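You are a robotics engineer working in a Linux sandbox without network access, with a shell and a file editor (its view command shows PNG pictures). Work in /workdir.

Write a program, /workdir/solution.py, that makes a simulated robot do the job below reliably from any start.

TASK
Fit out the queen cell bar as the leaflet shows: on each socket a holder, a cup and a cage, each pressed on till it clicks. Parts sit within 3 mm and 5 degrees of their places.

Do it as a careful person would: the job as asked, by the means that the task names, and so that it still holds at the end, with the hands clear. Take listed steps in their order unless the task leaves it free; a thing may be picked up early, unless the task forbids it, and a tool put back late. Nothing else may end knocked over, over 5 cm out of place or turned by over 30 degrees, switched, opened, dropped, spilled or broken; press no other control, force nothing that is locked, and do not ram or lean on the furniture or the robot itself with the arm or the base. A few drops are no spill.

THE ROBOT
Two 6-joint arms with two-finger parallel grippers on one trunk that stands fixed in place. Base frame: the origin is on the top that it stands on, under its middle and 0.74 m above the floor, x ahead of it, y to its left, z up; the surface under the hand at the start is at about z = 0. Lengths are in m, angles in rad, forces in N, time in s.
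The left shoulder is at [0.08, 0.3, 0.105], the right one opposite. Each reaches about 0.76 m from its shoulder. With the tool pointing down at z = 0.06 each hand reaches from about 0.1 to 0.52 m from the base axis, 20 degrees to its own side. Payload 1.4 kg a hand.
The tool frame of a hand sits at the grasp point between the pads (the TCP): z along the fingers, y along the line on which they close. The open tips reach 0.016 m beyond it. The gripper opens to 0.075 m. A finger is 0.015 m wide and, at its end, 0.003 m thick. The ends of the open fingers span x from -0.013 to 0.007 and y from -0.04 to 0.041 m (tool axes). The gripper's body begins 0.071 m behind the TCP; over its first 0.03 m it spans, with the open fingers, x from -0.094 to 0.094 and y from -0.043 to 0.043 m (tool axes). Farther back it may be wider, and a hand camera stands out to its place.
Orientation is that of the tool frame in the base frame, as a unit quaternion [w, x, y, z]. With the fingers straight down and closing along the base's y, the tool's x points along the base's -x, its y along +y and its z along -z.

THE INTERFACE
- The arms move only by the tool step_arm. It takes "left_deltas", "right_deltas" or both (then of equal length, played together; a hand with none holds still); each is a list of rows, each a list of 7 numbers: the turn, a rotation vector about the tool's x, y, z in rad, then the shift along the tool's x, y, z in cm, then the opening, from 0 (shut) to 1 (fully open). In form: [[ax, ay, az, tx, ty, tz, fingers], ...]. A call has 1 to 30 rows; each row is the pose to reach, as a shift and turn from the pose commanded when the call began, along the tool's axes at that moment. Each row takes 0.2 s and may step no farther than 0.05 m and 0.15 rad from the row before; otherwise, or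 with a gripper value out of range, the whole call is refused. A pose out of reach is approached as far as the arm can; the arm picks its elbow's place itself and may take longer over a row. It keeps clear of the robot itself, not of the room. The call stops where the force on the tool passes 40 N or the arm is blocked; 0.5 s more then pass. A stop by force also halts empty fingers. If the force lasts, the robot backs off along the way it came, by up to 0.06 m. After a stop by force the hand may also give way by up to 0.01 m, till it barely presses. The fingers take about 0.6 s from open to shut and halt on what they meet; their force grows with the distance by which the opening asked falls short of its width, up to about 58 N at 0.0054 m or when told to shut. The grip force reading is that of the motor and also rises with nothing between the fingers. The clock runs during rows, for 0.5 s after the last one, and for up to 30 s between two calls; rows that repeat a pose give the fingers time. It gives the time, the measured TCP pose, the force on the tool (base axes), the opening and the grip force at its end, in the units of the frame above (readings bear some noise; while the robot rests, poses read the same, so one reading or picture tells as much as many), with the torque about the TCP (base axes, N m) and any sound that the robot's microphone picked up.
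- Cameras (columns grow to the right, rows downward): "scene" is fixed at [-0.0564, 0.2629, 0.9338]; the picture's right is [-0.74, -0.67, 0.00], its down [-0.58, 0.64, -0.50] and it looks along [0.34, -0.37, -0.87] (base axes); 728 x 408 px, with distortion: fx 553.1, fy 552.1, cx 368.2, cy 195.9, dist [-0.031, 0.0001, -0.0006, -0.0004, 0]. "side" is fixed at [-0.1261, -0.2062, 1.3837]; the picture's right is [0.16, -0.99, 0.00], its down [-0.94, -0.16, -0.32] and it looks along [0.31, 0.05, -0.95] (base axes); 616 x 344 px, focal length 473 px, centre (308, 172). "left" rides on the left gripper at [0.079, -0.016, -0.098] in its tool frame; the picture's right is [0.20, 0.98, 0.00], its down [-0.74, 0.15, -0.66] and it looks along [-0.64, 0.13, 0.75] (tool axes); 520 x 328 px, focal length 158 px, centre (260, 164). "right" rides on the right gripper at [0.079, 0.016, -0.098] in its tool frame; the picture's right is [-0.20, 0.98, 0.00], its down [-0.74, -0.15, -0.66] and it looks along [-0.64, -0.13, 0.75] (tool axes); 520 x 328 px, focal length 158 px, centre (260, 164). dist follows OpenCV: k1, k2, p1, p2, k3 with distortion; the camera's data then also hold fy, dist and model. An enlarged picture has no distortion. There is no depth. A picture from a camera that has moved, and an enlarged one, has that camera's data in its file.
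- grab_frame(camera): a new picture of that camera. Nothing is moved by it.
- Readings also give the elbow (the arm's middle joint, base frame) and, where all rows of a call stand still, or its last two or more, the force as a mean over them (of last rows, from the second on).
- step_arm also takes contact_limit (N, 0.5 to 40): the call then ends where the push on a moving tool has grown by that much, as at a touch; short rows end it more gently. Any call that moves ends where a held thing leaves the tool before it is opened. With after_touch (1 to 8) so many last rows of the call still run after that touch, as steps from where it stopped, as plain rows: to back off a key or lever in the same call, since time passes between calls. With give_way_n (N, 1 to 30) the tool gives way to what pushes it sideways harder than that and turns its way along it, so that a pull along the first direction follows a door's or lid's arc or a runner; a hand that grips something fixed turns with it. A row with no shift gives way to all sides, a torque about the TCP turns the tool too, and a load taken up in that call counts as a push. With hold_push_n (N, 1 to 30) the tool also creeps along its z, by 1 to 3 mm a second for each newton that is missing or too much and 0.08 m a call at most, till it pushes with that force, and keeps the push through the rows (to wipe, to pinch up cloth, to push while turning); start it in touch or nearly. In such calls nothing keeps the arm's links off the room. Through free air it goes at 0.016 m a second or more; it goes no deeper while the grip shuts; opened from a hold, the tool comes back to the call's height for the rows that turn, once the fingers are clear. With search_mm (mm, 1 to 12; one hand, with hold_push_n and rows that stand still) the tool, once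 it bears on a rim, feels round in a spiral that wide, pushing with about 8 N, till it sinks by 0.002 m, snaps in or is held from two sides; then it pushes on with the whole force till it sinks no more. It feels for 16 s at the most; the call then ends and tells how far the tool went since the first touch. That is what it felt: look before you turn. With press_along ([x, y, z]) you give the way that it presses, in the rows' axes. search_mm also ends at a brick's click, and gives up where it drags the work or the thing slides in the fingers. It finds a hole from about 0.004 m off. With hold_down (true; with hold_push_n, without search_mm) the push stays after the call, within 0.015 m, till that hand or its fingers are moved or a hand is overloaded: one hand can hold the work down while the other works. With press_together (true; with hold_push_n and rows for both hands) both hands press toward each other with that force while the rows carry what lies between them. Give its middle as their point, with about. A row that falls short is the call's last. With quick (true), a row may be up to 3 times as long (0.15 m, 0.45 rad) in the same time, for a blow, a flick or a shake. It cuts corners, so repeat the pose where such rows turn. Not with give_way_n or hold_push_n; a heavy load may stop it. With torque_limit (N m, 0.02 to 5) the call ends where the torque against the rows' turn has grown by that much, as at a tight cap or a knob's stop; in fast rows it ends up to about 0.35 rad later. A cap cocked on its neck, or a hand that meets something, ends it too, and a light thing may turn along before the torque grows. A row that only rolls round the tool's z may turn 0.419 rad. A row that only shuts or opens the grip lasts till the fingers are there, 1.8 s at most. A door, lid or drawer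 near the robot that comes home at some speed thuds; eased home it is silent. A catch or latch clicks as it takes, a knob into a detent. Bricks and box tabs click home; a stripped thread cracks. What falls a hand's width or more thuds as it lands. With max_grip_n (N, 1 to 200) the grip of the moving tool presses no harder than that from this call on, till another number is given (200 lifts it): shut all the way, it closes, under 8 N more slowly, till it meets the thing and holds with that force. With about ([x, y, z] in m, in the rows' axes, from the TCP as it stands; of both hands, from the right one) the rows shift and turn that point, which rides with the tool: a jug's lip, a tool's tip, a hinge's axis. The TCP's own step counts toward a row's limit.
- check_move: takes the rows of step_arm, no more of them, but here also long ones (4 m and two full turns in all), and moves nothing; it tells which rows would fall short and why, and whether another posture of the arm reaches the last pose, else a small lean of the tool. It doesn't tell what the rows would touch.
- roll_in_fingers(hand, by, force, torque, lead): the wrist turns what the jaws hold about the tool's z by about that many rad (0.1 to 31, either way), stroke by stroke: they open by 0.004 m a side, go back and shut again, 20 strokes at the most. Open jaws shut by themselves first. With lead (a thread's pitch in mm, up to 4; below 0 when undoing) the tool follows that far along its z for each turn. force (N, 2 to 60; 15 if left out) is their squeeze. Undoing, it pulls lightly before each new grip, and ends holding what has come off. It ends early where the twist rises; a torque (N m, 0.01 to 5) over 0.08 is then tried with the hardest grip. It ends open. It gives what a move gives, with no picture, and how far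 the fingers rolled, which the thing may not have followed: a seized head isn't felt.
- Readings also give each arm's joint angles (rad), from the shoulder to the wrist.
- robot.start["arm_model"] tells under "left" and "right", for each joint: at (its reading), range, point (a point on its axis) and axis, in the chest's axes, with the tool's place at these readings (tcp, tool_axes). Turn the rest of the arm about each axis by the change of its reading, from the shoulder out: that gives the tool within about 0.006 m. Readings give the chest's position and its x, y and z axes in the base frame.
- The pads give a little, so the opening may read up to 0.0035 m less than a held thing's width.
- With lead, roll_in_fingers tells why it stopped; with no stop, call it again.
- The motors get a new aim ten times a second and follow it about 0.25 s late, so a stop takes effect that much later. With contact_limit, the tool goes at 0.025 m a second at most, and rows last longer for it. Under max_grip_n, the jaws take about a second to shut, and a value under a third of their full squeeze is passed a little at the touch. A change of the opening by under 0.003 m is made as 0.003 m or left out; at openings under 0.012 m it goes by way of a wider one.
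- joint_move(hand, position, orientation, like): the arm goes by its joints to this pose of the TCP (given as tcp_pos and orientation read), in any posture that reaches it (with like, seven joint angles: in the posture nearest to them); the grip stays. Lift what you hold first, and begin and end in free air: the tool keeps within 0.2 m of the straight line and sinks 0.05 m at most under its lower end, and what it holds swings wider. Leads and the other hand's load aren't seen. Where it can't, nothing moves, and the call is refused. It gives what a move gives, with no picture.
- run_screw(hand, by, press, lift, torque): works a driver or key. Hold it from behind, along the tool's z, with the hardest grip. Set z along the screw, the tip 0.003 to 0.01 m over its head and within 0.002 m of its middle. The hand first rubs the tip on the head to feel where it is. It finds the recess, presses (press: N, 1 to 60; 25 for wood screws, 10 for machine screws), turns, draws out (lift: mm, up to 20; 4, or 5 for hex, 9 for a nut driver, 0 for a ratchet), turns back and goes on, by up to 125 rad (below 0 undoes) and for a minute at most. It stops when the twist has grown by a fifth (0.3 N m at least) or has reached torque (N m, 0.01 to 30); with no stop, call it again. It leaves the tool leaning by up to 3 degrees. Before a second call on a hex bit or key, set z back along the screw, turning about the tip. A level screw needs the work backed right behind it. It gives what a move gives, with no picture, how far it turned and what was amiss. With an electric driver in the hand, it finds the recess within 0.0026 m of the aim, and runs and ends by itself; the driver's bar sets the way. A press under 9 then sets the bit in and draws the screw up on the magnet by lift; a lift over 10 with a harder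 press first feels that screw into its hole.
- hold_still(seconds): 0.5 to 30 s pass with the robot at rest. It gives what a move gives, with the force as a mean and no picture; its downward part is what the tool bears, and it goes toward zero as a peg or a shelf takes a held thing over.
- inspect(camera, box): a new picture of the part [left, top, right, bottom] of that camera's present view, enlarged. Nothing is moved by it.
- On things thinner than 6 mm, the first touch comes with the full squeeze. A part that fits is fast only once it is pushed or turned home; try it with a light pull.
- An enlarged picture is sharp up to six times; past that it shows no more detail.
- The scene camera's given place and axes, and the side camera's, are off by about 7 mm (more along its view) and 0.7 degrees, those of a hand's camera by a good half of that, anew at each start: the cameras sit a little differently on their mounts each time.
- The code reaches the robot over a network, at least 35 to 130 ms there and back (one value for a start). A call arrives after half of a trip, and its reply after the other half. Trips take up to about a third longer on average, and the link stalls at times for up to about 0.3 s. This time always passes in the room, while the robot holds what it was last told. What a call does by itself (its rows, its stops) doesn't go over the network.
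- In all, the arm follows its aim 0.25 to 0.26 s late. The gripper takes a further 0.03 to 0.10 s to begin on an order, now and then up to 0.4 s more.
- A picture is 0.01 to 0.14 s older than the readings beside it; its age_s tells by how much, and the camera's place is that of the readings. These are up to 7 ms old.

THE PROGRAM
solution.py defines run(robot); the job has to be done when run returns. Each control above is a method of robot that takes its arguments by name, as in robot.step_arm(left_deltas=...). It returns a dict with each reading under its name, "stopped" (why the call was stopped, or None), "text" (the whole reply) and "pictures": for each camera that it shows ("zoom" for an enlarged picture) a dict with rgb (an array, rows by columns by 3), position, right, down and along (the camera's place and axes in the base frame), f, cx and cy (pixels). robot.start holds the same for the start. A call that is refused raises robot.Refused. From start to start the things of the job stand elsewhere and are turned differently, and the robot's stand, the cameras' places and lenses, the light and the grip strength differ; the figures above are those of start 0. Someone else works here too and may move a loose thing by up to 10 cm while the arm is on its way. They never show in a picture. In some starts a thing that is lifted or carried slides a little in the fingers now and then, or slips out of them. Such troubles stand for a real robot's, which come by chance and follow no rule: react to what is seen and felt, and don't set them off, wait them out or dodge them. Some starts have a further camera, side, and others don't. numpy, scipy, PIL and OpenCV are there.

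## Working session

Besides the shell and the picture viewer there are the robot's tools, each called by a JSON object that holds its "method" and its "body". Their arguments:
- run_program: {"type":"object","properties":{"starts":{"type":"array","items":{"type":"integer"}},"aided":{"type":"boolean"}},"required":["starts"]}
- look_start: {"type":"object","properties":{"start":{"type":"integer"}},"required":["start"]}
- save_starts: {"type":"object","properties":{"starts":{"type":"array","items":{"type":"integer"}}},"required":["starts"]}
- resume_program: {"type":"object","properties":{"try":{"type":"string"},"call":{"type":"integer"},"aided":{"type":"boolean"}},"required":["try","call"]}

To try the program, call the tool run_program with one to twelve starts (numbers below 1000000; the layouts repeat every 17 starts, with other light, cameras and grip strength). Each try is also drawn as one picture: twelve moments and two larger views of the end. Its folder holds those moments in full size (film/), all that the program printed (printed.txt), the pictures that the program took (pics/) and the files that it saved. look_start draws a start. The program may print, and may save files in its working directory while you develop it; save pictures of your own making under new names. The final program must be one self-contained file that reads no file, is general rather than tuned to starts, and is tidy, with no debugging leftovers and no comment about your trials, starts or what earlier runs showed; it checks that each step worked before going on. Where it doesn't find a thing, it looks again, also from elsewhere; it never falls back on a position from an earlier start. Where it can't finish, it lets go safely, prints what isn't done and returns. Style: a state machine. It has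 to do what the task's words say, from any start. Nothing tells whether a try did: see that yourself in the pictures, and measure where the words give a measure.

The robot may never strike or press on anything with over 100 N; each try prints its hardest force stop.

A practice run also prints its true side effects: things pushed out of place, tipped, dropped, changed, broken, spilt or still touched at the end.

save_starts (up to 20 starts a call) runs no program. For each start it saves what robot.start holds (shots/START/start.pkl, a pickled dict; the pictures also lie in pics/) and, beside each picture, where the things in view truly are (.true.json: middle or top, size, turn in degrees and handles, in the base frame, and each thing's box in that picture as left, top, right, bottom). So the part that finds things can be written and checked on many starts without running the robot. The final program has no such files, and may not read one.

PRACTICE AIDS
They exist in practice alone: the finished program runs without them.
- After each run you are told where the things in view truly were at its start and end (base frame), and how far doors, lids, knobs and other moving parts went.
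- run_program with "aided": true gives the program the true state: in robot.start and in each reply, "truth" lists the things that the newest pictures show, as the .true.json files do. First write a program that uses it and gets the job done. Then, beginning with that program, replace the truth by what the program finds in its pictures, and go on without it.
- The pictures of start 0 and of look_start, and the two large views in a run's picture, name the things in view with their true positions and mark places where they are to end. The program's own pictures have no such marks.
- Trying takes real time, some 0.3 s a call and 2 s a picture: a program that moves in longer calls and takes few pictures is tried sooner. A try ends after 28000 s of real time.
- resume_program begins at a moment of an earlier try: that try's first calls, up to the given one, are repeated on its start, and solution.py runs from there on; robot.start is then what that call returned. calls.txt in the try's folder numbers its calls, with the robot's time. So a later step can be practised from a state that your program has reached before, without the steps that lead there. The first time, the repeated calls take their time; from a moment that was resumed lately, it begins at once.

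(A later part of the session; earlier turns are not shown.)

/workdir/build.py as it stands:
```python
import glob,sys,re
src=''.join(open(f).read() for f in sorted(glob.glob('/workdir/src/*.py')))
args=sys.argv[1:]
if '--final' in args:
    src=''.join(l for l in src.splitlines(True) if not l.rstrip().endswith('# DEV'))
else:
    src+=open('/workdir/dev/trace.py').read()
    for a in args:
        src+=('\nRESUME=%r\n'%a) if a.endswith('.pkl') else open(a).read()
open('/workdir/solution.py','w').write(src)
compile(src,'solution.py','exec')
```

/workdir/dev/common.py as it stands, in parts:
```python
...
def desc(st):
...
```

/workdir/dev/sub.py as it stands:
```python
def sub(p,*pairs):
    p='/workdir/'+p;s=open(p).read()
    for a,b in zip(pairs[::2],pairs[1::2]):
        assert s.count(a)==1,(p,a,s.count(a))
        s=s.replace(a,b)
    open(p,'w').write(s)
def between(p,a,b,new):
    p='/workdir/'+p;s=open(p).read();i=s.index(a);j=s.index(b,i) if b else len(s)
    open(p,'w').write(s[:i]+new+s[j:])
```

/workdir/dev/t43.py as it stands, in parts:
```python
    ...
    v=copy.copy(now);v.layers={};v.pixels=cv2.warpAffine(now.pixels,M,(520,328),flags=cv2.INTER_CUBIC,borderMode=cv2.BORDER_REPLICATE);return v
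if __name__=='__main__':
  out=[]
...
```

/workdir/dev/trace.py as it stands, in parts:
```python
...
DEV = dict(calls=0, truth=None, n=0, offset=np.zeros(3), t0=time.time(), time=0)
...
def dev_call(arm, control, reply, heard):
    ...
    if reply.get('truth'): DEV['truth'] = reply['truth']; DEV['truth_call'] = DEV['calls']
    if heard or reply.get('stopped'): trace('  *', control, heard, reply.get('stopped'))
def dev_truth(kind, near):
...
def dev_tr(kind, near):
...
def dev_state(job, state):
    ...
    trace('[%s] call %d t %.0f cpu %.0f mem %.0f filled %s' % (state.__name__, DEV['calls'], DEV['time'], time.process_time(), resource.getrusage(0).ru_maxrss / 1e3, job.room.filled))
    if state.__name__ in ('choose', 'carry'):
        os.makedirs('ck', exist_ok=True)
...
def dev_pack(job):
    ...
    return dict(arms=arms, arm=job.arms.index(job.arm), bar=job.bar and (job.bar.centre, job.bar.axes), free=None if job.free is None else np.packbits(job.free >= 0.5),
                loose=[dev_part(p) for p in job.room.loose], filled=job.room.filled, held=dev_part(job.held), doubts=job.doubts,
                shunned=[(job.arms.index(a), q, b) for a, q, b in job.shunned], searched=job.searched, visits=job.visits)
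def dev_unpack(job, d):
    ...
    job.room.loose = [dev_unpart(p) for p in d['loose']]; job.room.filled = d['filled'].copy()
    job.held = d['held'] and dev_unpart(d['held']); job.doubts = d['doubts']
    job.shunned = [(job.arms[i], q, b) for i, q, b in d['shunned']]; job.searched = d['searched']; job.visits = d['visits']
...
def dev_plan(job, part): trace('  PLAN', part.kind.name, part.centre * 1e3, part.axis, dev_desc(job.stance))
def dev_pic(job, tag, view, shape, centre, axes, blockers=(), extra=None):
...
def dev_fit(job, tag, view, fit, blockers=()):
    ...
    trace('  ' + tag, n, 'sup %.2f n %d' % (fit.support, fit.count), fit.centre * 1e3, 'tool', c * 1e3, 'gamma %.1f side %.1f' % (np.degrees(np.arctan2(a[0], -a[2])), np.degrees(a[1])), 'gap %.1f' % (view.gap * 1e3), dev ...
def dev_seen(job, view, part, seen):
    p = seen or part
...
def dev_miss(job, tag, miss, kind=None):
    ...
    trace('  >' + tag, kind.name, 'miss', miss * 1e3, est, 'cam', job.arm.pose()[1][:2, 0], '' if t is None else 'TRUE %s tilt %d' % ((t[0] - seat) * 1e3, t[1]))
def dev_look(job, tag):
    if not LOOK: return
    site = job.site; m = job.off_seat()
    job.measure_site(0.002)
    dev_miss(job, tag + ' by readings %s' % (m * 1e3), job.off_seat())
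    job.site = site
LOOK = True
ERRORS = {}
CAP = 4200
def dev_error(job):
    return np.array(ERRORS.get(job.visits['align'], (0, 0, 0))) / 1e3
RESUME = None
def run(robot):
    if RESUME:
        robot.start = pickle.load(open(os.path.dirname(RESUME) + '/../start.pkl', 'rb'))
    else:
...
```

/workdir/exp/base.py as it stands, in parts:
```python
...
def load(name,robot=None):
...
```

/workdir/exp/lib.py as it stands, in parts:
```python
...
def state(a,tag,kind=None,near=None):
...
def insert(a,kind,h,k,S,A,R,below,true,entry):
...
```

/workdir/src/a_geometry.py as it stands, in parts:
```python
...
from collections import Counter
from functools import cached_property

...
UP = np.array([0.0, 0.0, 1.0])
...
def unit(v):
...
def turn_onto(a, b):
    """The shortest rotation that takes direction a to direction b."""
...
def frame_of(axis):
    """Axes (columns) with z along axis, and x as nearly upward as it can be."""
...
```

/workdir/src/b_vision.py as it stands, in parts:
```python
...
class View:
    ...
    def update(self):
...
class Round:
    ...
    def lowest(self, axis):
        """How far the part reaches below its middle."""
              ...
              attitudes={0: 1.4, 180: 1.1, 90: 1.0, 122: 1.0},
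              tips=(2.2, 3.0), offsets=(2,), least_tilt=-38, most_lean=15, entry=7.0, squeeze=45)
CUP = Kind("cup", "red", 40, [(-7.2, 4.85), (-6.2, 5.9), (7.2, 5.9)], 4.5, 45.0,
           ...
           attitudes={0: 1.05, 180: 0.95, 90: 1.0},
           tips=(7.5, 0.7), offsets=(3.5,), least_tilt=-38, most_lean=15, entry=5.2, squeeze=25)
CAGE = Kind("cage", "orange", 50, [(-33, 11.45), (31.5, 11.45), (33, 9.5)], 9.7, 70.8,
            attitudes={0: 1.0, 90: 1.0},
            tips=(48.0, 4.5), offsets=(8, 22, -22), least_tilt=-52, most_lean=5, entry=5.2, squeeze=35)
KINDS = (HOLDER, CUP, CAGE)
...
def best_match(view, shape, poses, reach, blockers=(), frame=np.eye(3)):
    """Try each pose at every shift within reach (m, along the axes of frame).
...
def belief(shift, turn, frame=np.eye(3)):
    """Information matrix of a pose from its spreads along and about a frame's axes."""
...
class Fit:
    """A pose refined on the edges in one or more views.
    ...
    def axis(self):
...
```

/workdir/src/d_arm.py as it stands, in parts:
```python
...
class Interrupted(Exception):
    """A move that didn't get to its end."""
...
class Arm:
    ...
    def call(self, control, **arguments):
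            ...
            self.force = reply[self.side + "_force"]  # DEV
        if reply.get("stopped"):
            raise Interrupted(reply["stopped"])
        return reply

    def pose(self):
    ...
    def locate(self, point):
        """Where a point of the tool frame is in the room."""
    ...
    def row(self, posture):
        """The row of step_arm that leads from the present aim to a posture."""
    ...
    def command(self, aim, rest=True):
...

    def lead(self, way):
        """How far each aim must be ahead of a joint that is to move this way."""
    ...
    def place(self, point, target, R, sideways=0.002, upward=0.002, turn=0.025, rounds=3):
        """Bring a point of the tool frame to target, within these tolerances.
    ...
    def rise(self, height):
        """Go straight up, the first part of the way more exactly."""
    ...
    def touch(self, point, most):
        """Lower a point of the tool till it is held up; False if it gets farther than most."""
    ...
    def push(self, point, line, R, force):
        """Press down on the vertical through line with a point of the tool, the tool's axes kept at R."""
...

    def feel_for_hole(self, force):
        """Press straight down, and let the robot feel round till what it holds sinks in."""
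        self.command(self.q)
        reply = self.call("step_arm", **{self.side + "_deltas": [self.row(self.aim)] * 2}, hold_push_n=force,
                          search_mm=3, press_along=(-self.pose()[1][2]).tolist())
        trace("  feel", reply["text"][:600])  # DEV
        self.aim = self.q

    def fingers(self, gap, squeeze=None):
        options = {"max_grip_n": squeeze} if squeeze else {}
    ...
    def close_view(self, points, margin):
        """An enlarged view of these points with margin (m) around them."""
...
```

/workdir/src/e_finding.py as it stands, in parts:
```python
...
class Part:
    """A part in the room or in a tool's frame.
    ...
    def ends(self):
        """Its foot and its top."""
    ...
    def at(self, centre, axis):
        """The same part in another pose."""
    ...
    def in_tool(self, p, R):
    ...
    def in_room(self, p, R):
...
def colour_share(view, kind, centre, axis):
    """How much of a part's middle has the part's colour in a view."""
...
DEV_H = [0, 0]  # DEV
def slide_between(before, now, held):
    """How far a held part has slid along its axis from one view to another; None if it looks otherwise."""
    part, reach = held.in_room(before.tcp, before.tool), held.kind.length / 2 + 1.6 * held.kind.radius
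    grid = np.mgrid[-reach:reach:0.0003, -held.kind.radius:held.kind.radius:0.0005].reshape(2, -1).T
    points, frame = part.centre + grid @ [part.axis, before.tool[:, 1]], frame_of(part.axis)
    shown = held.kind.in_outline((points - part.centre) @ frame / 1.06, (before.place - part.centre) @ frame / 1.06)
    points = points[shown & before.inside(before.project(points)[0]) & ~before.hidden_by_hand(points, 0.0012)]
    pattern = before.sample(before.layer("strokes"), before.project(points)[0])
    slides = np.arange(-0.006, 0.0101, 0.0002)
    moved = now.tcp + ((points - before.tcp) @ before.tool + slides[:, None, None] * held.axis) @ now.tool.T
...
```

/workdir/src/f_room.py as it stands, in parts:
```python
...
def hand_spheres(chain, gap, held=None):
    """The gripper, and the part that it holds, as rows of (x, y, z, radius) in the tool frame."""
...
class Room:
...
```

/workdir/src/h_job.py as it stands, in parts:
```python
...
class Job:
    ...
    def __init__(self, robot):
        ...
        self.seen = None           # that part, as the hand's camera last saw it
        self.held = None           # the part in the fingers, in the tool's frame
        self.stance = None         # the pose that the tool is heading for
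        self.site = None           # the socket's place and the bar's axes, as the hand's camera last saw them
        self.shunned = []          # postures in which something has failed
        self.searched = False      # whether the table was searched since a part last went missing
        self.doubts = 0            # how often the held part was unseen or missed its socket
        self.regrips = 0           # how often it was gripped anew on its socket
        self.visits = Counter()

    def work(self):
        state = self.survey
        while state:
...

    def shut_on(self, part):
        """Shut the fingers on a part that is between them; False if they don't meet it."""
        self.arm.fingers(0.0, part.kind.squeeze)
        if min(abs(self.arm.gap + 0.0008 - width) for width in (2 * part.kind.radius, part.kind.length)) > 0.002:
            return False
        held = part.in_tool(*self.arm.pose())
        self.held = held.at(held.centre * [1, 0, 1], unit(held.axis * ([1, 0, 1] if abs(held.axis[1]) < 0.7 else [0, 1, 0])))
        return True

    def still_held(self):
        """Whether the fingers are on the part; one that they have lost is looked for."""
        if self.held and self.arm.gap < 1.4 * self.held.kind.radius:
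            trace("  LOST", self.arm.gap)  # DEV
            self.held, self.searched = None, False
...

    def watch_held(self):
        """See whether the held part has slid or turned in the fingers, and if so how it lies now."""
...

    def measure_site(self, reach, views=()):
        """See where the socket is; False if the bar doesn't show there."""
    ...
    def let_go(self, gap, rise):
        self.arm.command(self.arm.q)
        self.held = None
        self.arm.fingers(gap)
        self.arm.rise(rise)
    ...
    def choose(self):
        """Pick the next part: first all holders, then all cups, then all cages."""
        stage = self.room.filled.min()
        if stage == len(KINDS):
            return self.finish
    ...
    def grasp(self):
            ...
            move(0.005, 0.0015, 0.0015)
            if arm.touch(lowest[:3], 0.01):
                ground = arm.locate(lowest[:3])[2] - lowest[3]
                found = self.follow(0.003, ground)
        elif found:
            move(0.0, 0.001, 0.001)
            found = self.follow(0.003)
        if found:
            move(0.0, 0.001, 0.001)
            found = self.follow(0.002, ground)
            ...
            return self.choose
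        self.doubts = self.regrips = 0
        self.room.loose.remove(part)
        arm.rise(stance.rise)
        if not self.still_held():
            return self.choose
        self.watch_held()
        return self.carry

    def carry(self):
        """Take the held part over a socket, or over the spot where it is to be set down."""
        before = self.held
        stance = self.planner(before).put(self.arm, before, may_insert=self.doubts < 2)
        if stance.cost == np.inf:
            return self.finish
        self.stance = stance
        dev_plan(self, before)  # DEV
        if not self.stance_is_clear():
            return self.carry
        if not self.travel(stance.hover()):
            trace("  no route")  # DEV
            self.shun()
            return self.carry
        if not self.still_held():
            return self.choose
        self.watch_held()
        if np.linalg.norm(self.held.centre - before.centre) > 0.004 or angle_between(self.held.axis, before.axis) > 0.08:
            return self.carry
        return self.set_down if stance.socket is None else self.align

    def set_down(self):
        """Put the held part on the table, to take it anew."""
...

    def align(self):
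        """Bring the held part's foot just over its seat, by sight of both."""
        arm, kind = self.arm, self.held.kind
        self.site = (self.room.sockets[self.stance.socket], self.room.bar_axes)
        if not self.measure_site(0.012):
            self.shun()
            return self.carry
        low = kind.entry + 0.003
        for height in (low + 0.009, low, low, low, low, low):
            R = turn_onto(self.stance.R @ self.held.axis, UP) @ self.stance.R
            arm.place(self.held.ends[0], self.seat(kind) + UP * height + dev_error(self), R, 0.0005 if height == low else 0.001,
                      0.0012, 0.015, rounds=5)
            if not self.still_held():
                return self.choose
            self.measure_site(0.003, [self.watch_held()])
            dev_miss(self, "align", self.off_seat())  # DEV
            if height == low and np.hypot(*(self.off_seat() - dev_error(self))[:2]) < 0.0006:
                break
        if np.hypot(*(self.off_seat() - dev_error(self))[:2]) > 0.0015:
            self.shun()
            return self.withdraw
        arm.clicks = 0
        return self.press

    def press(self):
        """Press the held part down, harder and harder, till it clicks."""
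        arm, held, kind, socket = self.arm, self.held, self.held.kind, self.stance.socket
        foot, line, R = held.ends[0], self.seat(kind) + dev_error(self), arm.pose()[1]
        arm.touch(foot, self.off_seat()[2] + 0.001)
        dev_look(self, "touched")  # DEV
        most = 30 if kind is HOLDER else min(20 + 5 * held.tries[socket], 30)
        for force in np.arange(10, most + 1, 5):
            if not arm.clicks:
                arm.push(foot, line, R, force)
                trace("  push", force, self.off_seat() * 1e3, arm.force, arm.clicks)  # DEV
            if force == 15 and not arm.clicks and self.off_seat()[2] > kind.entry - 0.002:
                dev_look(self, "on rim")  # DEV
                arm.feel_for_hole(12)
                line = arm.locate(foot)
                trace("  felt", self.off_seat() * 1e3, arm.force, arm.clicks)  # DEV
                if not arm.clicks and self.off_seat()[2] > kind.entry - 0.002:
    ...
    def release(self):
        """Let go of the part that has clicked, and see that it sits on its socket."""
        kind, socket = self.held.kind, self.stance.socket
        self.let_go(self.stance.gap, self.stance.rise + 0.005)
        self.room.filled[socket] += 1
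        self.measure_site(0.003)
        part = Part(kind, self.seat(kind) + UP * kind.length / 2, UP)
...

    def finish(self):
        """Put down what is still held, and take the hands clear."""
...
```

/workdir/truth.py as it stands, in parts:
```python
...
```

```bash
cd /workdir/dev; sed -n 2135,2147p ../runs/017_start7/calls.txt; cat > t46.py <<'EOF'
from common import *
exec(open('trace.py').read().split('def run(')[0]); 
def trace(*a): print(*a)
def job_at(run,call):
    class Rb: start=pickle.load(open(run+'/start.pkl','rb'))
    job=Job(Rb); name,d,dev=pickle.load(open(f'{run}/ck/{call}.pkl','rb')); DEV.update(dev); dev_unpack(job,d); return job
if __name__=='__main__':
    run='/workdir/runs/017_start7'
    job=job_at(run,2136);arm=job.arm
    st=job.planner(job.held).put(arm,job.held,False);print(desc(st),arm.q,st.hover())
    sp=hand_spheres(arm.chain,arm.gap,job.held)
    rt=job.room.route(arm,st.hover(),sp);print(np.array(rt))
    P=np.vstack([np.linspace(a,b,8) for a,b in zip([arm.q]+rt,rt)])
    for q,c in zip(P,job.room.clearances(arm,P,sp).T): print(q,arm.chain.pose(q)[0]*1e3,c*1e3)
    j2=job_at(run,2146);print(j2.arm.q,j2.arm.pose()[0]*1e3,j2.room.clearances(j2.arm,j2.arm.q[None],sp).T*1e3)
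EOF
python3 t46.py
```

```text
2135 1712.9 s hold_still
2136 1713.0 s inspect
2137 1713.8 s check_move
2138 1714.0 s check_move
2139 1715.0 s joint_move
2140 1716.4 s joint_move
2141 1717.2 s joint_move
2142 1718.3 s hold_still
2143 1719.1 s joint_move
2144 1720.2 s hold_still
2145 1721.1 s joint_move
2146 1722.2 s hold_still
2147 1722.8 s check_move
l p[166. 109.  18.] b90 t44 l0 g24 c3.3 sNone [ 0.09 -0.08  2.07  1.26  1.58 -0.  ] [ 0.79 -0.64  2.63  0.56  1.09 -0.71]
[[ 0.09 -0.08  2.07  1.26  1.58 -0.  ]
 [ 0.77 -0.58  2.45  0.65  1.09 -0.73]
 [ 0.79 -0.64  2.63  0.56  1.09 -0.71]]
[ 0.09 -0.08  2.07  1.26  1.58 -0.  ] [241.01 280.64  88.18] [71.63 28.63 49.63]
[ 0.09 -0.08  2.07  1.26  1.58 -0.  ] [241.01 280.64  88.18] [71.63 28.63 49.63]
[ 0.09 -0.08  2.07  1.26  1.58 -0.  ] [241.01 280.64  88.18] [71.63 28.63 49.63]
[ 0.09 -0.08  2.07  1.26  1.58 -0.  ] [241.01 280.64  88.18] [71.63 28.63 49.63]
[ 0.09 -0.08  2.07  1.26  1.58 -0.  ] [241.01 280.64  88.18] [71.63 28.63 49.63]
[ 0.09 -0.08  2.07  1.26  1.58 -0.  ] [241.01 280.64  88.18] [71.63 28.63 49.63]
[ 0.09 -0.08  2.07  1.26  1.58 -0.  ] [241.01 280.64  88.18] [71.63 28.63 49.63]
[ 0.09 -0.08  2.07  1.26  1.58 -0.  ] [241.01 280.64  88.18] [71.63 28.63 49.63]
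[ 0.09 -0.08  2.07  1.26  1.58 -0.  ] [241.01 280.64  88.18] [71.63 28.63 49.63]
[ 0.19 -0.15  2.13  1.17  1.51 -0.11] [242.65 254.78  85.32] [68.55 26.33 46.55]
[ 0.29 -0.22  2.18  1.09  1.44 -0.21] [241.84 228.19  83.86] [66.29 23.29 44.29]
[ 0.38 -0.29  2.23  1.    1.37 -0.31] [238.16 201.07  83.99] [65.95 23.9  43.95]
[ 0.48 -0.36  2.29  0.91  1.3  -0.42] [231.22 173.73  85.86] [67.22 24.23 45.22]
[ 0.58 -0.43  2.34  0.82  1.23 -0.52] [220.6  146.7   89.61] [70.54 31.11 48.54]
[ 0.68 -0.5   2.4   0.74  1.16 -0.63] [205.98 120.62  95.32] [76.05 37.72 54.08]
[ 0.77 -0.58  2.45  0.65  1.09 -0.73] [187.16  96.33 102.99] [83.78 53.67 64.67]
[ 0.77 -0.58  2.45  0.65  1.09 -0.73] [187.16  96.33 102.99] [83.78 53.67 64.67]
[ 0.78 -0.58  2.48  0.64  1.09 -0.73] [184.25  98.05  97.24] [78.03 50.04 60.52]
[ 0.78 -0.59  2.5   0.62  1.09 -0.73] [181.3   99.82  91.49] [72.27 46.59 56.  ]
[ 0.78 -0.6   2.53  0.61  1.09 -0.73] [178.33 101.64  85.73] [66.51 43.35 52.76]
[ 0.78 -0.61  2.55  0.6   1.09 -0.72] [175.32 103.52  79.97] [60.75 40.36 49.03]
[ 0.79 -0.62  2.58  0.59  1.09 -0.72] [172.28 105.45  74.21] [54.98 37.63 45.67]
[ 0.79 -0.63  2.6   0.57  1.09 -0.72] [169.21 107.44  68.45] [49.22 35.2  43.84]
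[ 0.79 -0.64  2.63  0.56  1.09 -0.71] [166.11 109.48  62.69] [43.45 33.1  41.47]
[ 0.68 -0.54  2.38  0.83  1.25 -0.46] [195.35 138.15  97.52] [[78.59 17.74 58.13]]
```

```bash
cd /workdir; ls shots/7/pics runs/017_start7/film; python3 - <<'EOF'
import cv2,glob,numpy as np
f=sorted(glob.glob('runs/017_start7/film/*'))
print([cv2.imread(x).shape for x in f[:1]])
ims=[cv2.resize(cv2.imread(x),(760,426)) for x in (f[5],f[6])]
cv2.imwrite('v/a.png',np.hstack(ims))
EOF
grep -n "stopped" runs/0{12,15,16}_start*/log.txt | cut -c1-200 | head
```

```text
runs/017_start7/film:
00_0s.png
01_65s.png
02_165s.png
03_314s.png
04_588s.png
05_802s.png
06_1215s.png
07_1656s.png
08_2149s.png
09_2508s.png
10_2927s.png
11_3400s.png

shots/7/pics:
000_left.json
000_left.png
000_left.true.json
000_right.json
000_right.png
000_right.true.json
000_scene.json
000_scene.png
000_scene.true.json
000_side.json
000_side.png
000_side.true.json
[(400, 640, 3)]
runs/012_start4/log.txt:487:  * hold_still  stopped (left hand): the arm was blocked (hand on something outside); the commanded pose is now the measured one
runs/012_start7/log.txt:1466:  * joint_move  stopped (right hand): the force on the tool passed its limit at 40 N (the readings are from after the stop); the commanded pose is now the measured one
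runs/012_start7/log.txt:1686:  * joint_move  stopped (right hand): the force on the tool passed its limit at 40 N (the readings are from after the stop); the commanded pose is now the measured one
runs/012_start7/log.txt:2851:  * hold_still  stopped (right hand): the force on the tool passed its limit at 40 N (the readings are from after the stop); the commanded pose is now the measured one
runs/012_start7/log.txt:3254:  * joint_move  stopped (right hand): the force on the tool passed its limit at 40 N (the readings are from after the stop); the commanded pose is now the measured onegrep: runs/016_start*/log.txt: No such file or directory
```

View /workdir/v/a.png

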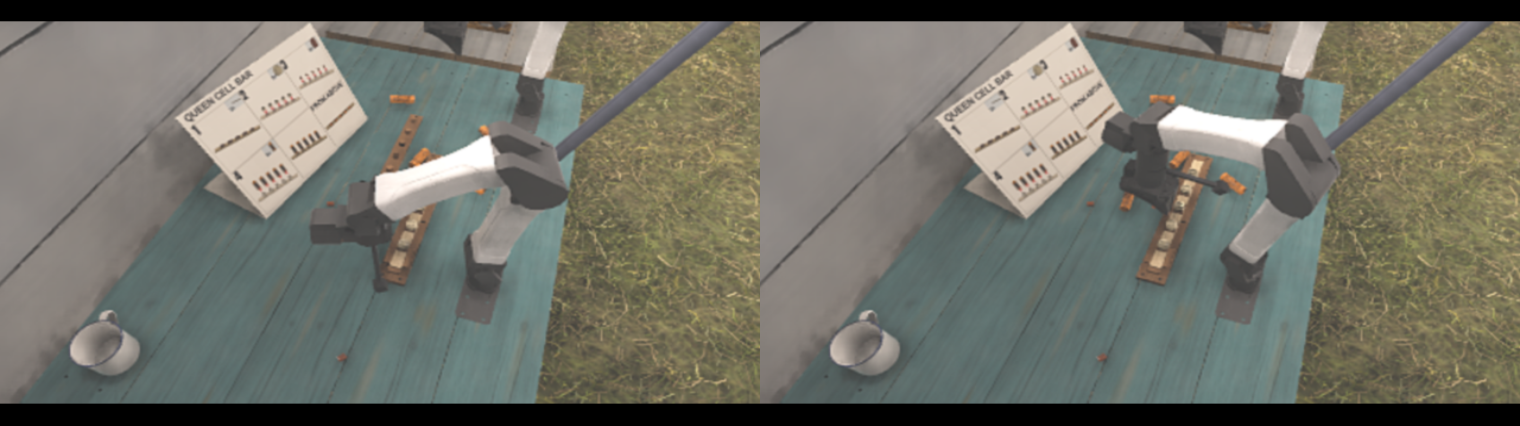

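```bash
cd /workdir; for n in 1466 1686 2851 3254; do sed -n "$((n-3)),$((n+1))p" runs/012_start7/log.txt | sed 's/  */ /g' | cut -c1-130; echo; done; sed -n 482,488p runs/012_start4/log.txt | sed 's/  */ /g' | cut -c1-130
```

```text
 push 15 [-2.94 -1.17 3.48] [-1.0, -1.7, 14.2] 0
 push 20 [-3.19 -1.83 2.71] [-2.0, -3.5, 18.7] 0
 push 25 [-3.87 -3.62 -1.22] [-2.3, -0.9, 23.7] 0
 * joint_move stopped (right hand): the force on the tool passed its limit at 40 N (the readings are from after the stop); the com
[recover] call 4329 t 3536 cpu 263 mem 278 filled [2 2 2 2 2]

 push 15 [-0.15 -0.77 -1.24] [0.3, 0.0, 15.3] 0
 push 20 [-0.56 -1.51 -2.47] [1.2, 2.2, 21.7] 0
 push 25 [ 1.67 -2.75 -7.53] [1.2, 0.7, 24.9] 0
 * joint_move stopped (right hand): the force on the tool passed its limit at 40 N (the readings are from after the stop); the com
[recover] call 4866 t 3986 cpu 276 mem 278 filled [2 2 2 2 2]

 >touched cage miss [-0.84 -1.69 4.84] centre [-0.68 -1.4 4.84] tilt 1.7 cam [-0.7 0.71] TRUE [-2. 1. 6.2] tilt 3
 push 10 [-0.31 -2.39 3.55] [-0.5, -0.9, 9.4] 0
 push 15 [-0.09 -2.94 2.48] [-1.8, -2.2, 13.4] 0
 * hold_still stopped (right hand): the force on the tool passed its limit at 40 N (the readings are from after the stop); the com
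[recover] call 7600 t 6229 cpu 337 mem 278 filled [2 2 2 2 2]

 held #1436 sup 0.89 n 70 [231.24 53.31 69.35] tool [ 0.28 -0.13 25.49] gamma -1.7 side 0.4 gap 21.8 TRUE-est [4.4 0.2 6.65] tilt 
 site #1437 sup 0.99 n 175 [231.57 53.7 17.52] [-0.94 1.65 0.54]
 >stuck cage miss [-0.7 -1.29 5.05] centre [-0.34 -0.39 5.03] tilt 1.2 cam [ 0.87 -0.5 ] TRUE [-1. -1. 5.2] tilt 0
 * joint_move stopped (right hand): the force on the tool passed its limit at 40 N (the readings are from after the stop); the com
[recover] call 8624 t 7079 cpu 356 mem 278 filled [2 2 2 2 2]

 >touched holder miss [-1.16 -5.24 6.54] centre [-1.13 -5.18 6.54] tilt 2.1 cam [1. 0.01] TRUE [-1. -5. 8.] tilt 2
 push 10 [-2.04 -2.29 4.03] [-0.7, -0.7, 13.2] 0
 push 15 [-3.27 -2.2 2.18] [-1.2, -3.0, 18.4] 0
 push 20 [-3.86 -0.31 -0.23] [-0.5, -1.8, 24.3] 0
 push 25 [-5.18 -0.19 -4.14] [-0.3, -4.0, 27.9] 0
 * hold_still stopped (left hand): the arm was blocked (hand on something outside); the commanded pose is now the measured one
[recover] call 1035 t 999 cpu 117 mem 271 filled [1 0 0 0 0]
```

```bash
cd /workdir; python3 - <<'EOF'
import sys; sys.path.insert(0,'dev')
from sub import *
sub('src/e_finding.py','''    """How far a held part has slid along its axis from one view to another; None if it looks otherwise."""
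''','''    """How far a held part has slid along its axis from one view to another; None if it looks otherwise."""
    if held.kind is CAGE:     # its mesh repeats itself, so its outline tells more
        part = held.in_room(now.tcp, now.tool)
        frame = frame_of(part.axis)
        score, centre, _ = best_match(now, CAGE, [(part.centre, frame)], [0.0005, 0.0005, 0.007], frame=frame)
        DEV_H[:] = [score, 0, (centre - part.centre) @ part.axis * 1e3]  # DEV
        return (centre - part.centre) @ part.axis if score > 0.5 else None
''')
sub('src/d_arm.py','''        if reply.get("stopped"):
            raise Interrupted(reply["stopped"])
''','''        if reply.get("stopped"):
            self.aim = self.q
            raise Interrupted(reply["stopped"])
''','''    def lead(self, way):''','''    def relax(self):
        """Aim where the arm is, so that it neither pushes nor creeps."""
        self.command(self.q)

    def lead(self, way):''')
between('src/d_arm.py','    def feel_for_hole','    def fingers(','''    def feel_for_hole(self, force):
        """Press straight down, and let the robot feel round till what it holds sinks in."""
        self.relax()
        with suppress(Interrupted):
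            self.call("step_arm", **{self.side + "_deltas": [self.row(self.aim)] * 2}, hold_push_n=force,
                      search_mm=3, press_along=(-self.pose()[1][2]).tolist())
        self.aim = self.q

''')
sub('src/a_geometry.py','from functools import','from contextlib import suppress\nfrom functools import')
sub('src/b_vision.py','entry=7.0, squeeze=45','entry=7.0, squeeze=50','entry=5.2, squeeze=25','entry=5.2, squeeze=40','entry=5.2, squeeze=35','entry=5.2, squeeze=50')
p='src/h_job.py'
sub(p,'''        self.held = None           # the part in the fingers, in the tool's frame
''','''        self.held = None           # the part in the fingers, in the tool's frame
        self.gripped = None        # that part and a view of it, from when the fingers shut on it
        self.retake = False        # whether it is to be set down and taken anew
''','''        self.doubts = 0            # how often the held part was unseen or missed its socket
        self.regrips = 0           # how often it was gripped anew on its socket
''','''        self.regrips = 0           # how often the held part was gripped anew on its socket
''')
between(p,'    def shut_on(','    def still_held','''    def shut_on(self, part):
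        """Shut the fingers, gently at first, on a part that is between them; False if they don't meet it."""
        held = part.in_tool(*self.arm.pose())
        for squeeze in (6, part.kind.squeeze):
            self.arm.fingers(0.0, squeeze)
            if min(abs(self.arm.gap + 0.0008 - width) for width in (2 * part.kind.radius, part.kind.length)) > 0.002:
                return False
        self.held = held.at(held.centre * [1, 0, 1], unit(held.axis * ([1, 0, 1] if abs(held.axis[1]) < 0.7 else [0, 1, 0])))
        self.gripped, self.retake = (self.view_held(), self.held), False
        dev_pic(self, "gripped", self.gripped[0], part.kind, *dev_pose(self))  # DEV
        return True

''')
between(p,'    def watch_held(','    def measure_site','''    def view_held(self):
        return self.arm.close_view(self.held.in_room(*self.arm.pose()).ends, self.held.kind.radius + 0.008)

    def watch_held(self):
        """See how far the held part has slid in the fingers; one that looks otherwise is to be taken anew."""
        (before, first), view = self.gripped, self.view_held()
        slide = slide_between(before, view, first)
        if slide is None or slide > 0.002 and first.kind is not CAGE:
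            self.retake = True
        if slide is not None:
            self.held = first.at(first.centre + slide * first.axis, first.axis)
        dev_held(self, view)  # DEV
        return view

''')
sub(p,'''        self.arm.command(self.arm.q)
        self.held = None
''','''        self.arm.relax()
        self.held = self.site = None
''','''            if arm.touch(lowest[:3], 0.01):
                ground = arm.locate(lowest[:3])[2] - lowest[3]
                found = self.follow(0.003, ground)
''','''            if arm.touch(lowest[:3], 0.01):
                ground = arm.locate(lowest[:3])[2] - lowest[3]
                found = ground < self.seen.centre[2] - kind.radius + 0.003 and self.follow(0.003, ground)
''','''            move(0.0, 0.001, 0.001)
            found = self.follow(0.002, ground)
''','''            move(0.0, 0.001, 0.001)
            arm.relax()
            found = self.follow(0.002, ground)
''','''        self.doubts = self.regrips = 0
        self.room.loose.remove(part)
        arm.rise(stance.rise)
        if not self.still_held():
            return self.choose
        self.watch_held()
        return self.carry
''','''        self.regrips = 0
        self.room.loose.remove(part)
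        arm.rise(stance.rise)
        return self.carry if self.still_held() else self.choose
''')
between(p,'    def carry(','    def set_down','''    def carry(self):
        """Take the held part over a socket, or over the spot where it is to be set down."""
        self.site = None
        stance = self.planner(self.held).put(self.arm, self.held, may_insert=not self.retake)
        if stance.cost == np.inf:
            return self.finish
        self.stance = stance
        dev_plan(self, self.held)  # DEV
        if not self.stance_is_clear():
            return self.carry
        if not self.travel(stance.hover()):
            trace("  no route")  # DEV
            self.shun()
            return self.carry
        if not self.still_held():
            return self.choose
        return self.set_down if stance.socket is None else self.align

''')
between(p,'    def align(','    def finish','''    def align(self):
        """Bring the held part's foot just over its seat, by sight of both."""
        arm, kind = self.arm, self.held.kind
        self.site, arm.clicks = (self.room.sockets[self.stance.socket], self.room.bar_axes), 0
        self.watch_held()
        if self.retake or not self.measure_site(0.012):
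            self.shun()
            return self.carry
        low = kind.entry + 0.003
        for height in (low + 0.009, low, low, low, low, low):
            R = turn_onto(self.stance.R @ self.held.axis, UP) @ self.stance.R
            arm.place(self.held.ends[0], self.seat(kind) + UP * height, R, 0.0005 if height == low else 0.001,
                      0.0012, 0.015, rounds=5)
            if not self.still_held():
                return self.choose
            self.measure_site(0.003, [self.watch_held()])
            dev_miss(self, "align", self.off_seat())  # DEV
            if self.retake or height == low and np.hypot(*self.off_seat()[:2]) < 0.0006:
                break
        if self.retake or np.hypot(*self.off_seat()[:2]) > 0.0015:
            self.shun()
            return self.withdraw
        return self.press

    def press(self):
        """Press the held part down, harder and harder, till it clicks."""
        arm, held, kind, socket = self.arm, self.held, self.held.kind, self.stance.socket
        foot, line, R = held.ends[0], self.seat(kind), arm.pose()[1]
        arm.touch(foot, self.off_seat()[2] + 0.001)
        dev_look(self, "touched")  # DEV
        for force in range(10, 26 if kind is CAGE and not held.tries[socket] else 31, 5):
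            arm.push(foot, line, R, force)
            trace("  push", force, self.off_seat() * 1e3, arm.force, arm.clicks)  # DEV
            if force == 15 and not arm.clicks and self.off_seat()[2] > kind.entry - 0.002:
                dev_look(self, "on rim")  # DEV
                arm.feel_for_hole(12)
                line = arm.locate(foot)
                trace("  felt", self.off_seat() * 1e3, arm.force, arm.clicks)  # DEV
                if not arm.clicks and self.off_seat()[2] > kind.entry - 0.001:
                    break
            if arm.clicks:
                dev_look(self, "clicked")  # DEV
                return self.release
        dev_look(self, "no click")  # DEV
        if kind is CAGE and self.off_seat()[2] < 0.001:
            held.tries[socket] += 1       # it went all the way down, and this socket doesn't catch it
        else:
            self.retake = True
            self.shun()
        return self.withdraw

    def withdraw(self):
        """Lift the held part off the socket that didn't take it, watching that the bar stays down."""
        arm, site, foot = self.arm, self.site, self.held.ends[0]
        arm.relax()
        here, R = arm.locate(foot), arm.pose()[1]
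        for height in self.seat(self.held.kind)[2] + np.array([0.005, 0.009]):
            if height > here[2]:
                arm.place(foot, np.r_[here[:2], height], R, 0.002, 0.001, 0.04, rounds=2)
                self.measure_site(0.006)
                lifted, self.site = self.site[0][2] - site[0][2], site
                trace("  lifted", lifted * 1e3, self.off_seat() * 1e3)  # DEV
                if lifted > 0.003:
                    arm.place(foot, here, R, 0.002, 0.001, 0.04)
                    return self.regrip
        arm.rise(self.stance.rise - self.off_seat()[2])
        if not self.still_held():
            return self.choose
        self.watch_held()
        return self.carry

    def regrip(self):
        """Leave a part that is stuck half on where it is, and grip it anew, straight."""
        arm, kind, gap = self.arm, self.held.kind, self.stance.gap
        self.regrips += 1
        if self.regrips > 2:
            print(f"Not done: the {kind.name} on socket {self.stance.socket + 1} didn't click.")
            return self.release
        part = self.held.at(self.seat(kind) + UP * (kind.length / 2 + 0.0015), UP)
        grip = self.room.part_on(self.stance.socket, kind).in_tool(self.stance.p, self.stance.R)
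        arm.relax()
        arm.fingers(gap)
        arm.place(grip.centre, part.centre, self.stance.R, 0.0007, 0.001, 0.015, rounds=5)
        arm.relax()
        if self.shut_on(part):
            return self.press
        self.searched = False
        self.let_go(gap, self.stance.rise)
        return self.choose

    def release(self):
        """Let go of the part that has clicked, and see that it sits on its socket."""
        kind, socket, site = self.held.kind, self.stance.socket, self.site
        self.room.filled[socket] += 1
        self.let_go(self.stance.gap, self.stance.rise + 0.005)
        self.site = site
        self.measure_site(0.003)
        part = Part(kind, self.seat(kind) + UP * kind.length / 2, UP)
        view = self.arm.close_view(part.ends, kind.radius + 0.006)
        fit = Fit([view], kind, part.centre, frame_of(UP), belief(0.002, 0.03))
        dev_fit(self, "seated", view, fit)  # DEV
        dev_miss(self, "seated share %.2f" % colour_share(view, kind, part.centre, UP), fit.centre - part.centre, kind)  # DEV
        return self.choose

    def recover(self):
        """Take the push off after a move that was cut short, and get clear."""
        if self.bar is None:
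            return self.survey
        self.arm.relax()
        was_held = self.held
        if self.stance and bool(was_held) == self.still_held():
            self.shun()
        if self.held and self.site:
            return self.release if self.arm.clicks else self.withdraw
        if not self.held and self.stance:
            self.arm.fingers(max(self.stance.gap, self.arm.gap))
        self.arm.rise(0.025)
        return self.carry if self.held else self.choose

''')
sub('dev/trace.py','''def dev_seen(''','''def dev_pose(job):
    p = job.held.in_room(*job.arm.pose()); return p.centre, frame_of(p.axis)
def dev_held(job, view):
    c, a = dev_pose(job); n = dev_pic(job, 'held', view, job.held.kind, c, a)
    trace('  held', n, 'like %.2f second %.2f slide %.1f' % tuple(DEV_H), 'RETAKE' if job.retake else '', 'gap %.1f' % (view.gap * 1e3), dev_tr(job.held.kind, c))
def dev_seen(''',"doubts=job.doubts,","retake=job.retake,","job.doubts = d['doubts']","job.retake = d.get('retake')",
"trace('  *', control, heard, reply.get('stopped'))","trace('  *', control, heard, reply.get('stopped'), reply.get(arm.side + '_force') if reply.get('stopped') else '')",
"if state.__name__ in ('choose', 'carry'):","if state.__name__ in ('choose',):", "CAP = 4200","CAP = 5000", "LOOK = True","LOOK = False")
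between('dev/trace.py','def dev_look(','LOOK =','''def dev_look(job, tag):
    if not LOOK and tag not in ('on rim', 'no click'): return
    site = job.site; m = job.off_seat()
    job.measure_site(0.002)
    dev_miss(job, tag + ' by readings %s' % (m * 1e3), job.off_seat())
    job.site = site
''')
between('dev/trace.py','ERRORS = {}','CAP','')
between('dev/trace.py','def dev_error','RESUME = None','')
EOF
python3 build.py && grep -n 'doubts\|dev_error\|PAD\|fit_in_fingers\|slips' solution.py
```

```text
(no output)
```

```bash
cd /workdir; python3 - <<'EOF'
import sys; sys.path.insert(0,'dev')
from sub import *
p='src/h_job.py'
sub(p,'''        self.arm.relax()
        self.held = self.site = None
''','''        self.held = None
        self.arm.relax()
''','''        kind, socket, site = self.held.kind, self.stance.socket, self.site
        self.room.filled[socket] += 1
        self.let_go(self.stance.gap, self.stance.rise + 0.005)
        self.site = site
''','''        kind, socket = self.held.kind, self.stance.socket
        self.room.filled[socket] += 1
        self.let_go(self.stance.gap, self.stance.rise + 0.005)
''','''        stage = self.room.filled.min()
''','''        stage, self.site = self.room.filled.min(), None
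''')
EOF
python3 build.py; python3 -m pyflakes solution.py 2>&1 | head; rm -rf runs/009* runs/010* runs/011* runs/018* runs/019* runs/020*; df -h /workdir | tail -1; du -sh runs
```

```text
python3.13: No module named pyflakes
/dev/vda        252G  5.1G   77G   7% /
3.6G	runs
```

{"method": "run_program", "body": {"starts": [1,4,2,5], "aided": true}}

```text
start 1: the program ran to its end; ended at 3150 s after 4130 calls; force stops 0; side effects: none; picture: runs/021_start1/film.png
truly, at the start (base frame, m): cup holder middle [0.233, 0.193, 0.008], turned 73.0 degrees; queen cell cup middle [0.394, 0.077, 0.006], turned -86.0 degrees; cell cage middle [0.284, -0.376, 0.012], turned -176.0 degrees; cup holder middle [0.285, 0.069, 0.008], turned -167.0 degrees; queen cell cup middle [0.523, 0.11, 0.006], turned -114.0 degrees; cell cage middle [0.325, -0.029, 0.012], turned -27.0 degrees; cup holder middle [0.317, -0.156, 0.008], turned -135.0 degrees; queen cell cup middle [0.41, -0.119, 0.006], turned 104.0 degrees; cell cage middle [0.417, -0.4, 0.012], turned 41.0 degrees; cup holder middle [0.346, 0.067, 0.008], turned -73.0 degrees; queen cell cup middle [0.275, -0.175, 0.006], turned -142.0 degrees; cell cage middle [0.286, -0.296, 0.033], turned -75.0 degrees; cup holder middle [0.454, -0.12, 0.008], turned 99.0 degrees; queen cell cup middle [0.397, -0.169, 0.006], turned 179.0 degrees; cell cage middle [0.284, -0.242, 0.011], turned -167.0 degrees; leaflet middle [0.601, -0.235, 0.133], turned -96.0 degrees
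truly, at the end (base frame, m): cup holder middle [0.235, -0.291, 0.035], turned -154.0 degrees; queen cell cup middle [0.235, -0.124, 0.045], turned 151.0 degrees; cell cage middle [0.284, -0.376, 0.012], turned -176.0 degrees; cup holder middle [0.235, -0.123, 0.035], turned -123.0 degrees; queen cell cup middle [0.235, -0.236, 0.045], turned -20.0 degrees; cell cage middle [0.325, -0.029, 0.012], turned -27.0 degrees; cup holder middle [0.235, -0.067, 0.035], turned -59.0 degrees; queen cell cup middle [0.235, -0.068, 0.045], turned 1.0 degrees; cell cage middle [0.417, -0.4, 0.012], turned 41.0 degrees; cup holder middle [0.235, -0.236, 0.035], turned 122.0 degrees; queen cell cup middle [0.274, -0.174, 0.006], turned 130.0 degrees; cell cage middle [0.286, -0.296, 0.033], turned -75.0 degrees; cup holder middle [0.235, -0.179, 0.035], turned 175.0 degrees; queen cell cup middle [0.235, -0.18, 0.045], turned 133.0 degrees; cell cage middle [0.284, -0.242, 0.011], turned -167.0 degrees; cell bar middle [0.235, -0.18, 0.024], turned -90.0 degrees
Not done: no cup on sockets [5].
Not done: no cage on sockets [1, 2, 3, 4, 5].
END [2 2 2 2 1] {'survey': 1, 'choose': 201, 'approach': 190, 'grasp': 26, 'carry': 17, 'align': 9, 'press': 9, 'release': 9, 'set_down': 7, 'recover': 1, 'search': 10}

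start 4: the program ran to its end; ended at 2737 s after 3228 calls; force stops 0; side effects: none; picture: runs/021_start4/film.png
truly, at the start (base frame, m): cup holder middle [0.092, 0.015, 0.008], turned 154.0 degrees; queen cell cup middle [0.383, -0.019, 0.006], turned -39.0 degrees; cell cage middle [0.223, -0.485, 0.012], turned -32.0 degrees; cup holder middle [0.481, 0.165, 0.008], turned -132.0 degrees; queen cell cup middle [0.304, -0.195, 0.006], turned 2.0 degrees; cell cage middle [0.436, -0.43, 0.012], turned -28.0 degrees; cup holder middle [0.372, 0.039, 0.008], turned -130.0 degrees; queen cell cup middle [0.351, -0.077, 0.006], turned -9.0 degrees; cell cage middle [0.312, -0.263, 0.018], turned -174.0 degrees; cup holder middle [0.256, 0.164, 0.008], turned -61.0 degrees; queen cell cup middle [0.332, 0.205, 0.006], turned 1.0 degrees; cell cage middle [0.427, -0.299, 0.012], turned 74.0 degrees; cup holder middle [0.45, 0.065, 0.008], turned 173.0 degrees; queen cell cup middle [0.299, 0.178, 0.006], turned -131.0 degrees; cell cage middle [0.359, -0.634, 0.012], turned -147.0 degrees; cell bar middle [0.235, -0.18, 0.024], turned -90.0 degrees
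truly, at the end (base frame, m): cup holder middle [0.235, -0.18, 0.035], turned 78.0 degrees; cell cage middle [0.235, -0.068, 0.071], turned 47.0 degrees; cup holder middle [0.235, -0.236, 0.035], turned -44.0 degrees; queen cell cup middle [0.235, -0.124, 0.045], turned -109.0 degrees; cell cage middle [0.235, -0.124, 0.071], turned 134.0 degrees; cup holder middle [0.235, -0.068, 0.035], turned -74.0 degrees; cell cage middle [0.235, -0.18, 0.071], turned -132.0 degrees; cup holder middle [0.235, -0.124, 0.035], turned 103.0 degrees; queen cell cup middle [0.235, -0.236, 0.045], turned -92.0 degrees; cell cage middle [0.235, -0.236, 0.071], turned -60.0 degrees; cup holder middle [0.235, -0.292, 0.035], turned 8.0 degrees; cell cage middle [0.235, -0.292, 0.071], turned 142.0 degrees; cell bar middle [0.235, -0.18, 0.024], turned -90.0 degrees; leaflet middle [0.586, -0.107, 0.133], turned -91.0 degrees; enamel mug middle [0.66, 0.32, 0.04], turned -60.0 degrees
END [3 3 3 3 3] {'survey': 1, 'choose': 42, 'approach': 40, 'grasp': 34, 'carry': 40, 'align': 24, 'press': 22, 'release': 15, 'withdraw': 9, 'set_down': 16, 'search': 1, 'finish': 1}

start 2: the program ran to its end; ended at 1790 s after 2442 calls; force stops 0; side effects: none; picture: runs/021_start2/film.png
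truly, at the start (base frame, m): cup holder middle [0.377, 0.2, 0.008], turned 110.0 degrees; queen cell cup middle [0.112, -0.085, 0.006], turned -32.0 degrees; cell cage middle [0.289, -0.38, 0.011], turned 155.0 degrees; cup holder middle [0.404, 0.019, 0.008], turned 100.0 degrees; queen cell cup middle [0.435, -0.043, 0.006], turned -114.0 degrees; cell cage middle [0.464, -0.467, 0.012], turned 25.0 degrees; cup holder middle [0.444, -0.224, 0.008], turned 54.0 degrees; queen cell cup middle [0.361, 0.012, 0.006], turned 123.0 degrees; cell cage middle [0.256, -0.549, 0.012], turned -42.0 degrees; cup holder middle [0.307, -0.184, 0.008], turned -129.0 degrees; queen cell cup middle [0.42, -0.307, 0.006], turned -122.0 degrees; cell cage middle [0.159, -0.456, 0.012], turned 58.0 degrees; cup holder middle [0.38, -0.144, 0.008], turned 44.0 degrees; queen cell cup middle [0.298, -0.266, 0.006], turned 65.0 degrees; cell cage middle [0.338, -0.618, 0.012], turned 144.0 degrees; cell bar middle [0.235, -0.23, 0.024], turned -90.0 degrees
truly, at the end (base frame, m): cup holder middle [0.235, -0.342, 0.035], turned -130.0 degrees; queen cell cup middle [0.235, -0.286, 0.045], turned -15.0 degrees; cell cage middle [0.289, -0.38, 0.011], turned 155.0 degrees; cup holder middle [0.235, -0.285, 0.035], turned 175.0 degrees; queen cell cup middle [0.235, -0.118, 0.045], turned 112.0 degrees; cell cage middle [0.464, -0.467, 0.012], turned 25.0 degrees; cup holder middle [0.235, -0.23, 0.035], turned 144.0 degrees; queen cell cup middle [0.235, -0.174, 0.045], turned 173.0 degrees; cell cage middle [0.256, -0.549, 0.012], turned -42.0 degrees; cup holder middle [0.235, -0.118, 0.035], turned -39.0 degrees; queen cell cup middle [0.235, -0.23, 0.045], turned 47.0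 degrees; cell cage middle [0.159, -0.456, 0.012], turned 58.0 degrees; cup holder middle [0.235, -0.174, 0.035], turned 119.0 degrees; queen cell cup middle [0.243, -0.477, 0.007], turned -75.0 degrees; cell cage middle [0.338, -0.618, 0.012], turned 144.0 degrees; cell bar middle [0.235, -0.23, 0.024], turned -90.0 degrees
Not done: no cup on sockets [5].
Not done: no cage on sockets [1, 2, 3, 4, 5].
END [2 2 2 2 1] {'survey': 1, 'choose': 201, 'approach': 196, 'grasp': 18, 'carry': 19, 'align': 9, 'press': 9, 'release': 9, 'set_down': 9, 'recover': 1}

start 5: the program ran to its end; ended at 3286 s after 4267 calls; force stops 0; side effects: none; picture: runs/021_start5/film.png
truly, at the start (base frame, m): cup holder middle [0.277, 0.206, 0.008], turned 18.0 degrees; queen cell cup middle [0.424, -0.06, 0.006], turned 83.0 degrees; cell cage middle [0.331, -0.16, 0.012], turned -42.0 degrees; cup holder middle [0.297, -0.096, 0.008], turned 112.0 degrees; queen cell cup middle [0.36, -0.046, 0.006], turned -140.0 degrees; cell cage middle [0.426, -0.121, 0.012], turned 22.0 degrees; cup holder middle [0.43, -0.189, 0.008], turned -114.0 degrees; queen cell cup middle [0.382, 0.061, 0.006], turned 39.0 degrees; cell cage middle [0.281, -0.496, 0.012], turned 43.0 degrees; cup holder middle [0.188, -0.214, 0.008], turned -172.0 degrees; queen cell cup middle [0.354, 0.132, 0.006], turned -8.0 degrees; cell cage middle [0.178, -0.396, 0.012], turned 47.0 degrees; cup holder middle [0.407, -0.257, 0.008], turned -99.0 degrees; queen cell cup middle [0.366, -0.102, 0.006], turned 174.0 degrees; cell cage middle [0.287, -0.375, 0.012], turned -177.0 degrees; leaflet middle [0.599, -0.174, 0.133], turned -97.0 degrees
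truly, at the end (base frame, m): cup holder middle [0.235, -0.242, 0.035], turned -116.0 degrees; queen cell cup middle [0.235, -0.242, 0.045], turned 0.0 degrees; cell cage middle [0.235, -0.018, 0.071], turned 97.0 degrees; cup holder middle [0.235, -0.074, 0.035], turned 169.0 degrees; cell cage middle [0.235, -0.074, 0.071], turned -116.0 degrees; cup holder middle [0.235, -0.13, 0.035], turned -22.0 degrees; queen cell cup middle [0.235, -0.186, 0.045], turned 116.0 degrees; cell cage middle [0.235, -0.13, 0.071], turned 148.0 degrees; cup holder middle [0.235, -0.186, 0.035], turned 37.0 degrees; queen cell cup middle [0.235, -0.018, 0.045], turned 33.0 degrees; cell cage middle [0.235, -0.186, 0.071], turned -12.0 degrees; cup holder middle [0.235, -0.018, 0.035], turned 7.0 degrees; cell cage middle [0.235, -0.242, 0.071], turned 134.0 degrees; cell bar middle [0.235, -0.13, 0.024], turned -90.0 degrees; leaflet middle [0.599, -0.174, 0.133], turned -97.0 degrees; enamel mug middle [0.66, 0.37, 0.04], turned -60.0 degrees
END [3 3 3 3 3] {'survey': 1, 'choose': 55, 'approach': 47, 'grasp': 33, 'carry': 46, 'align': 28, 'press': 24, 'release': 15, 'set_down': 18, 'search': 7, 'withdraw': 13, 'finish': 1}
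```

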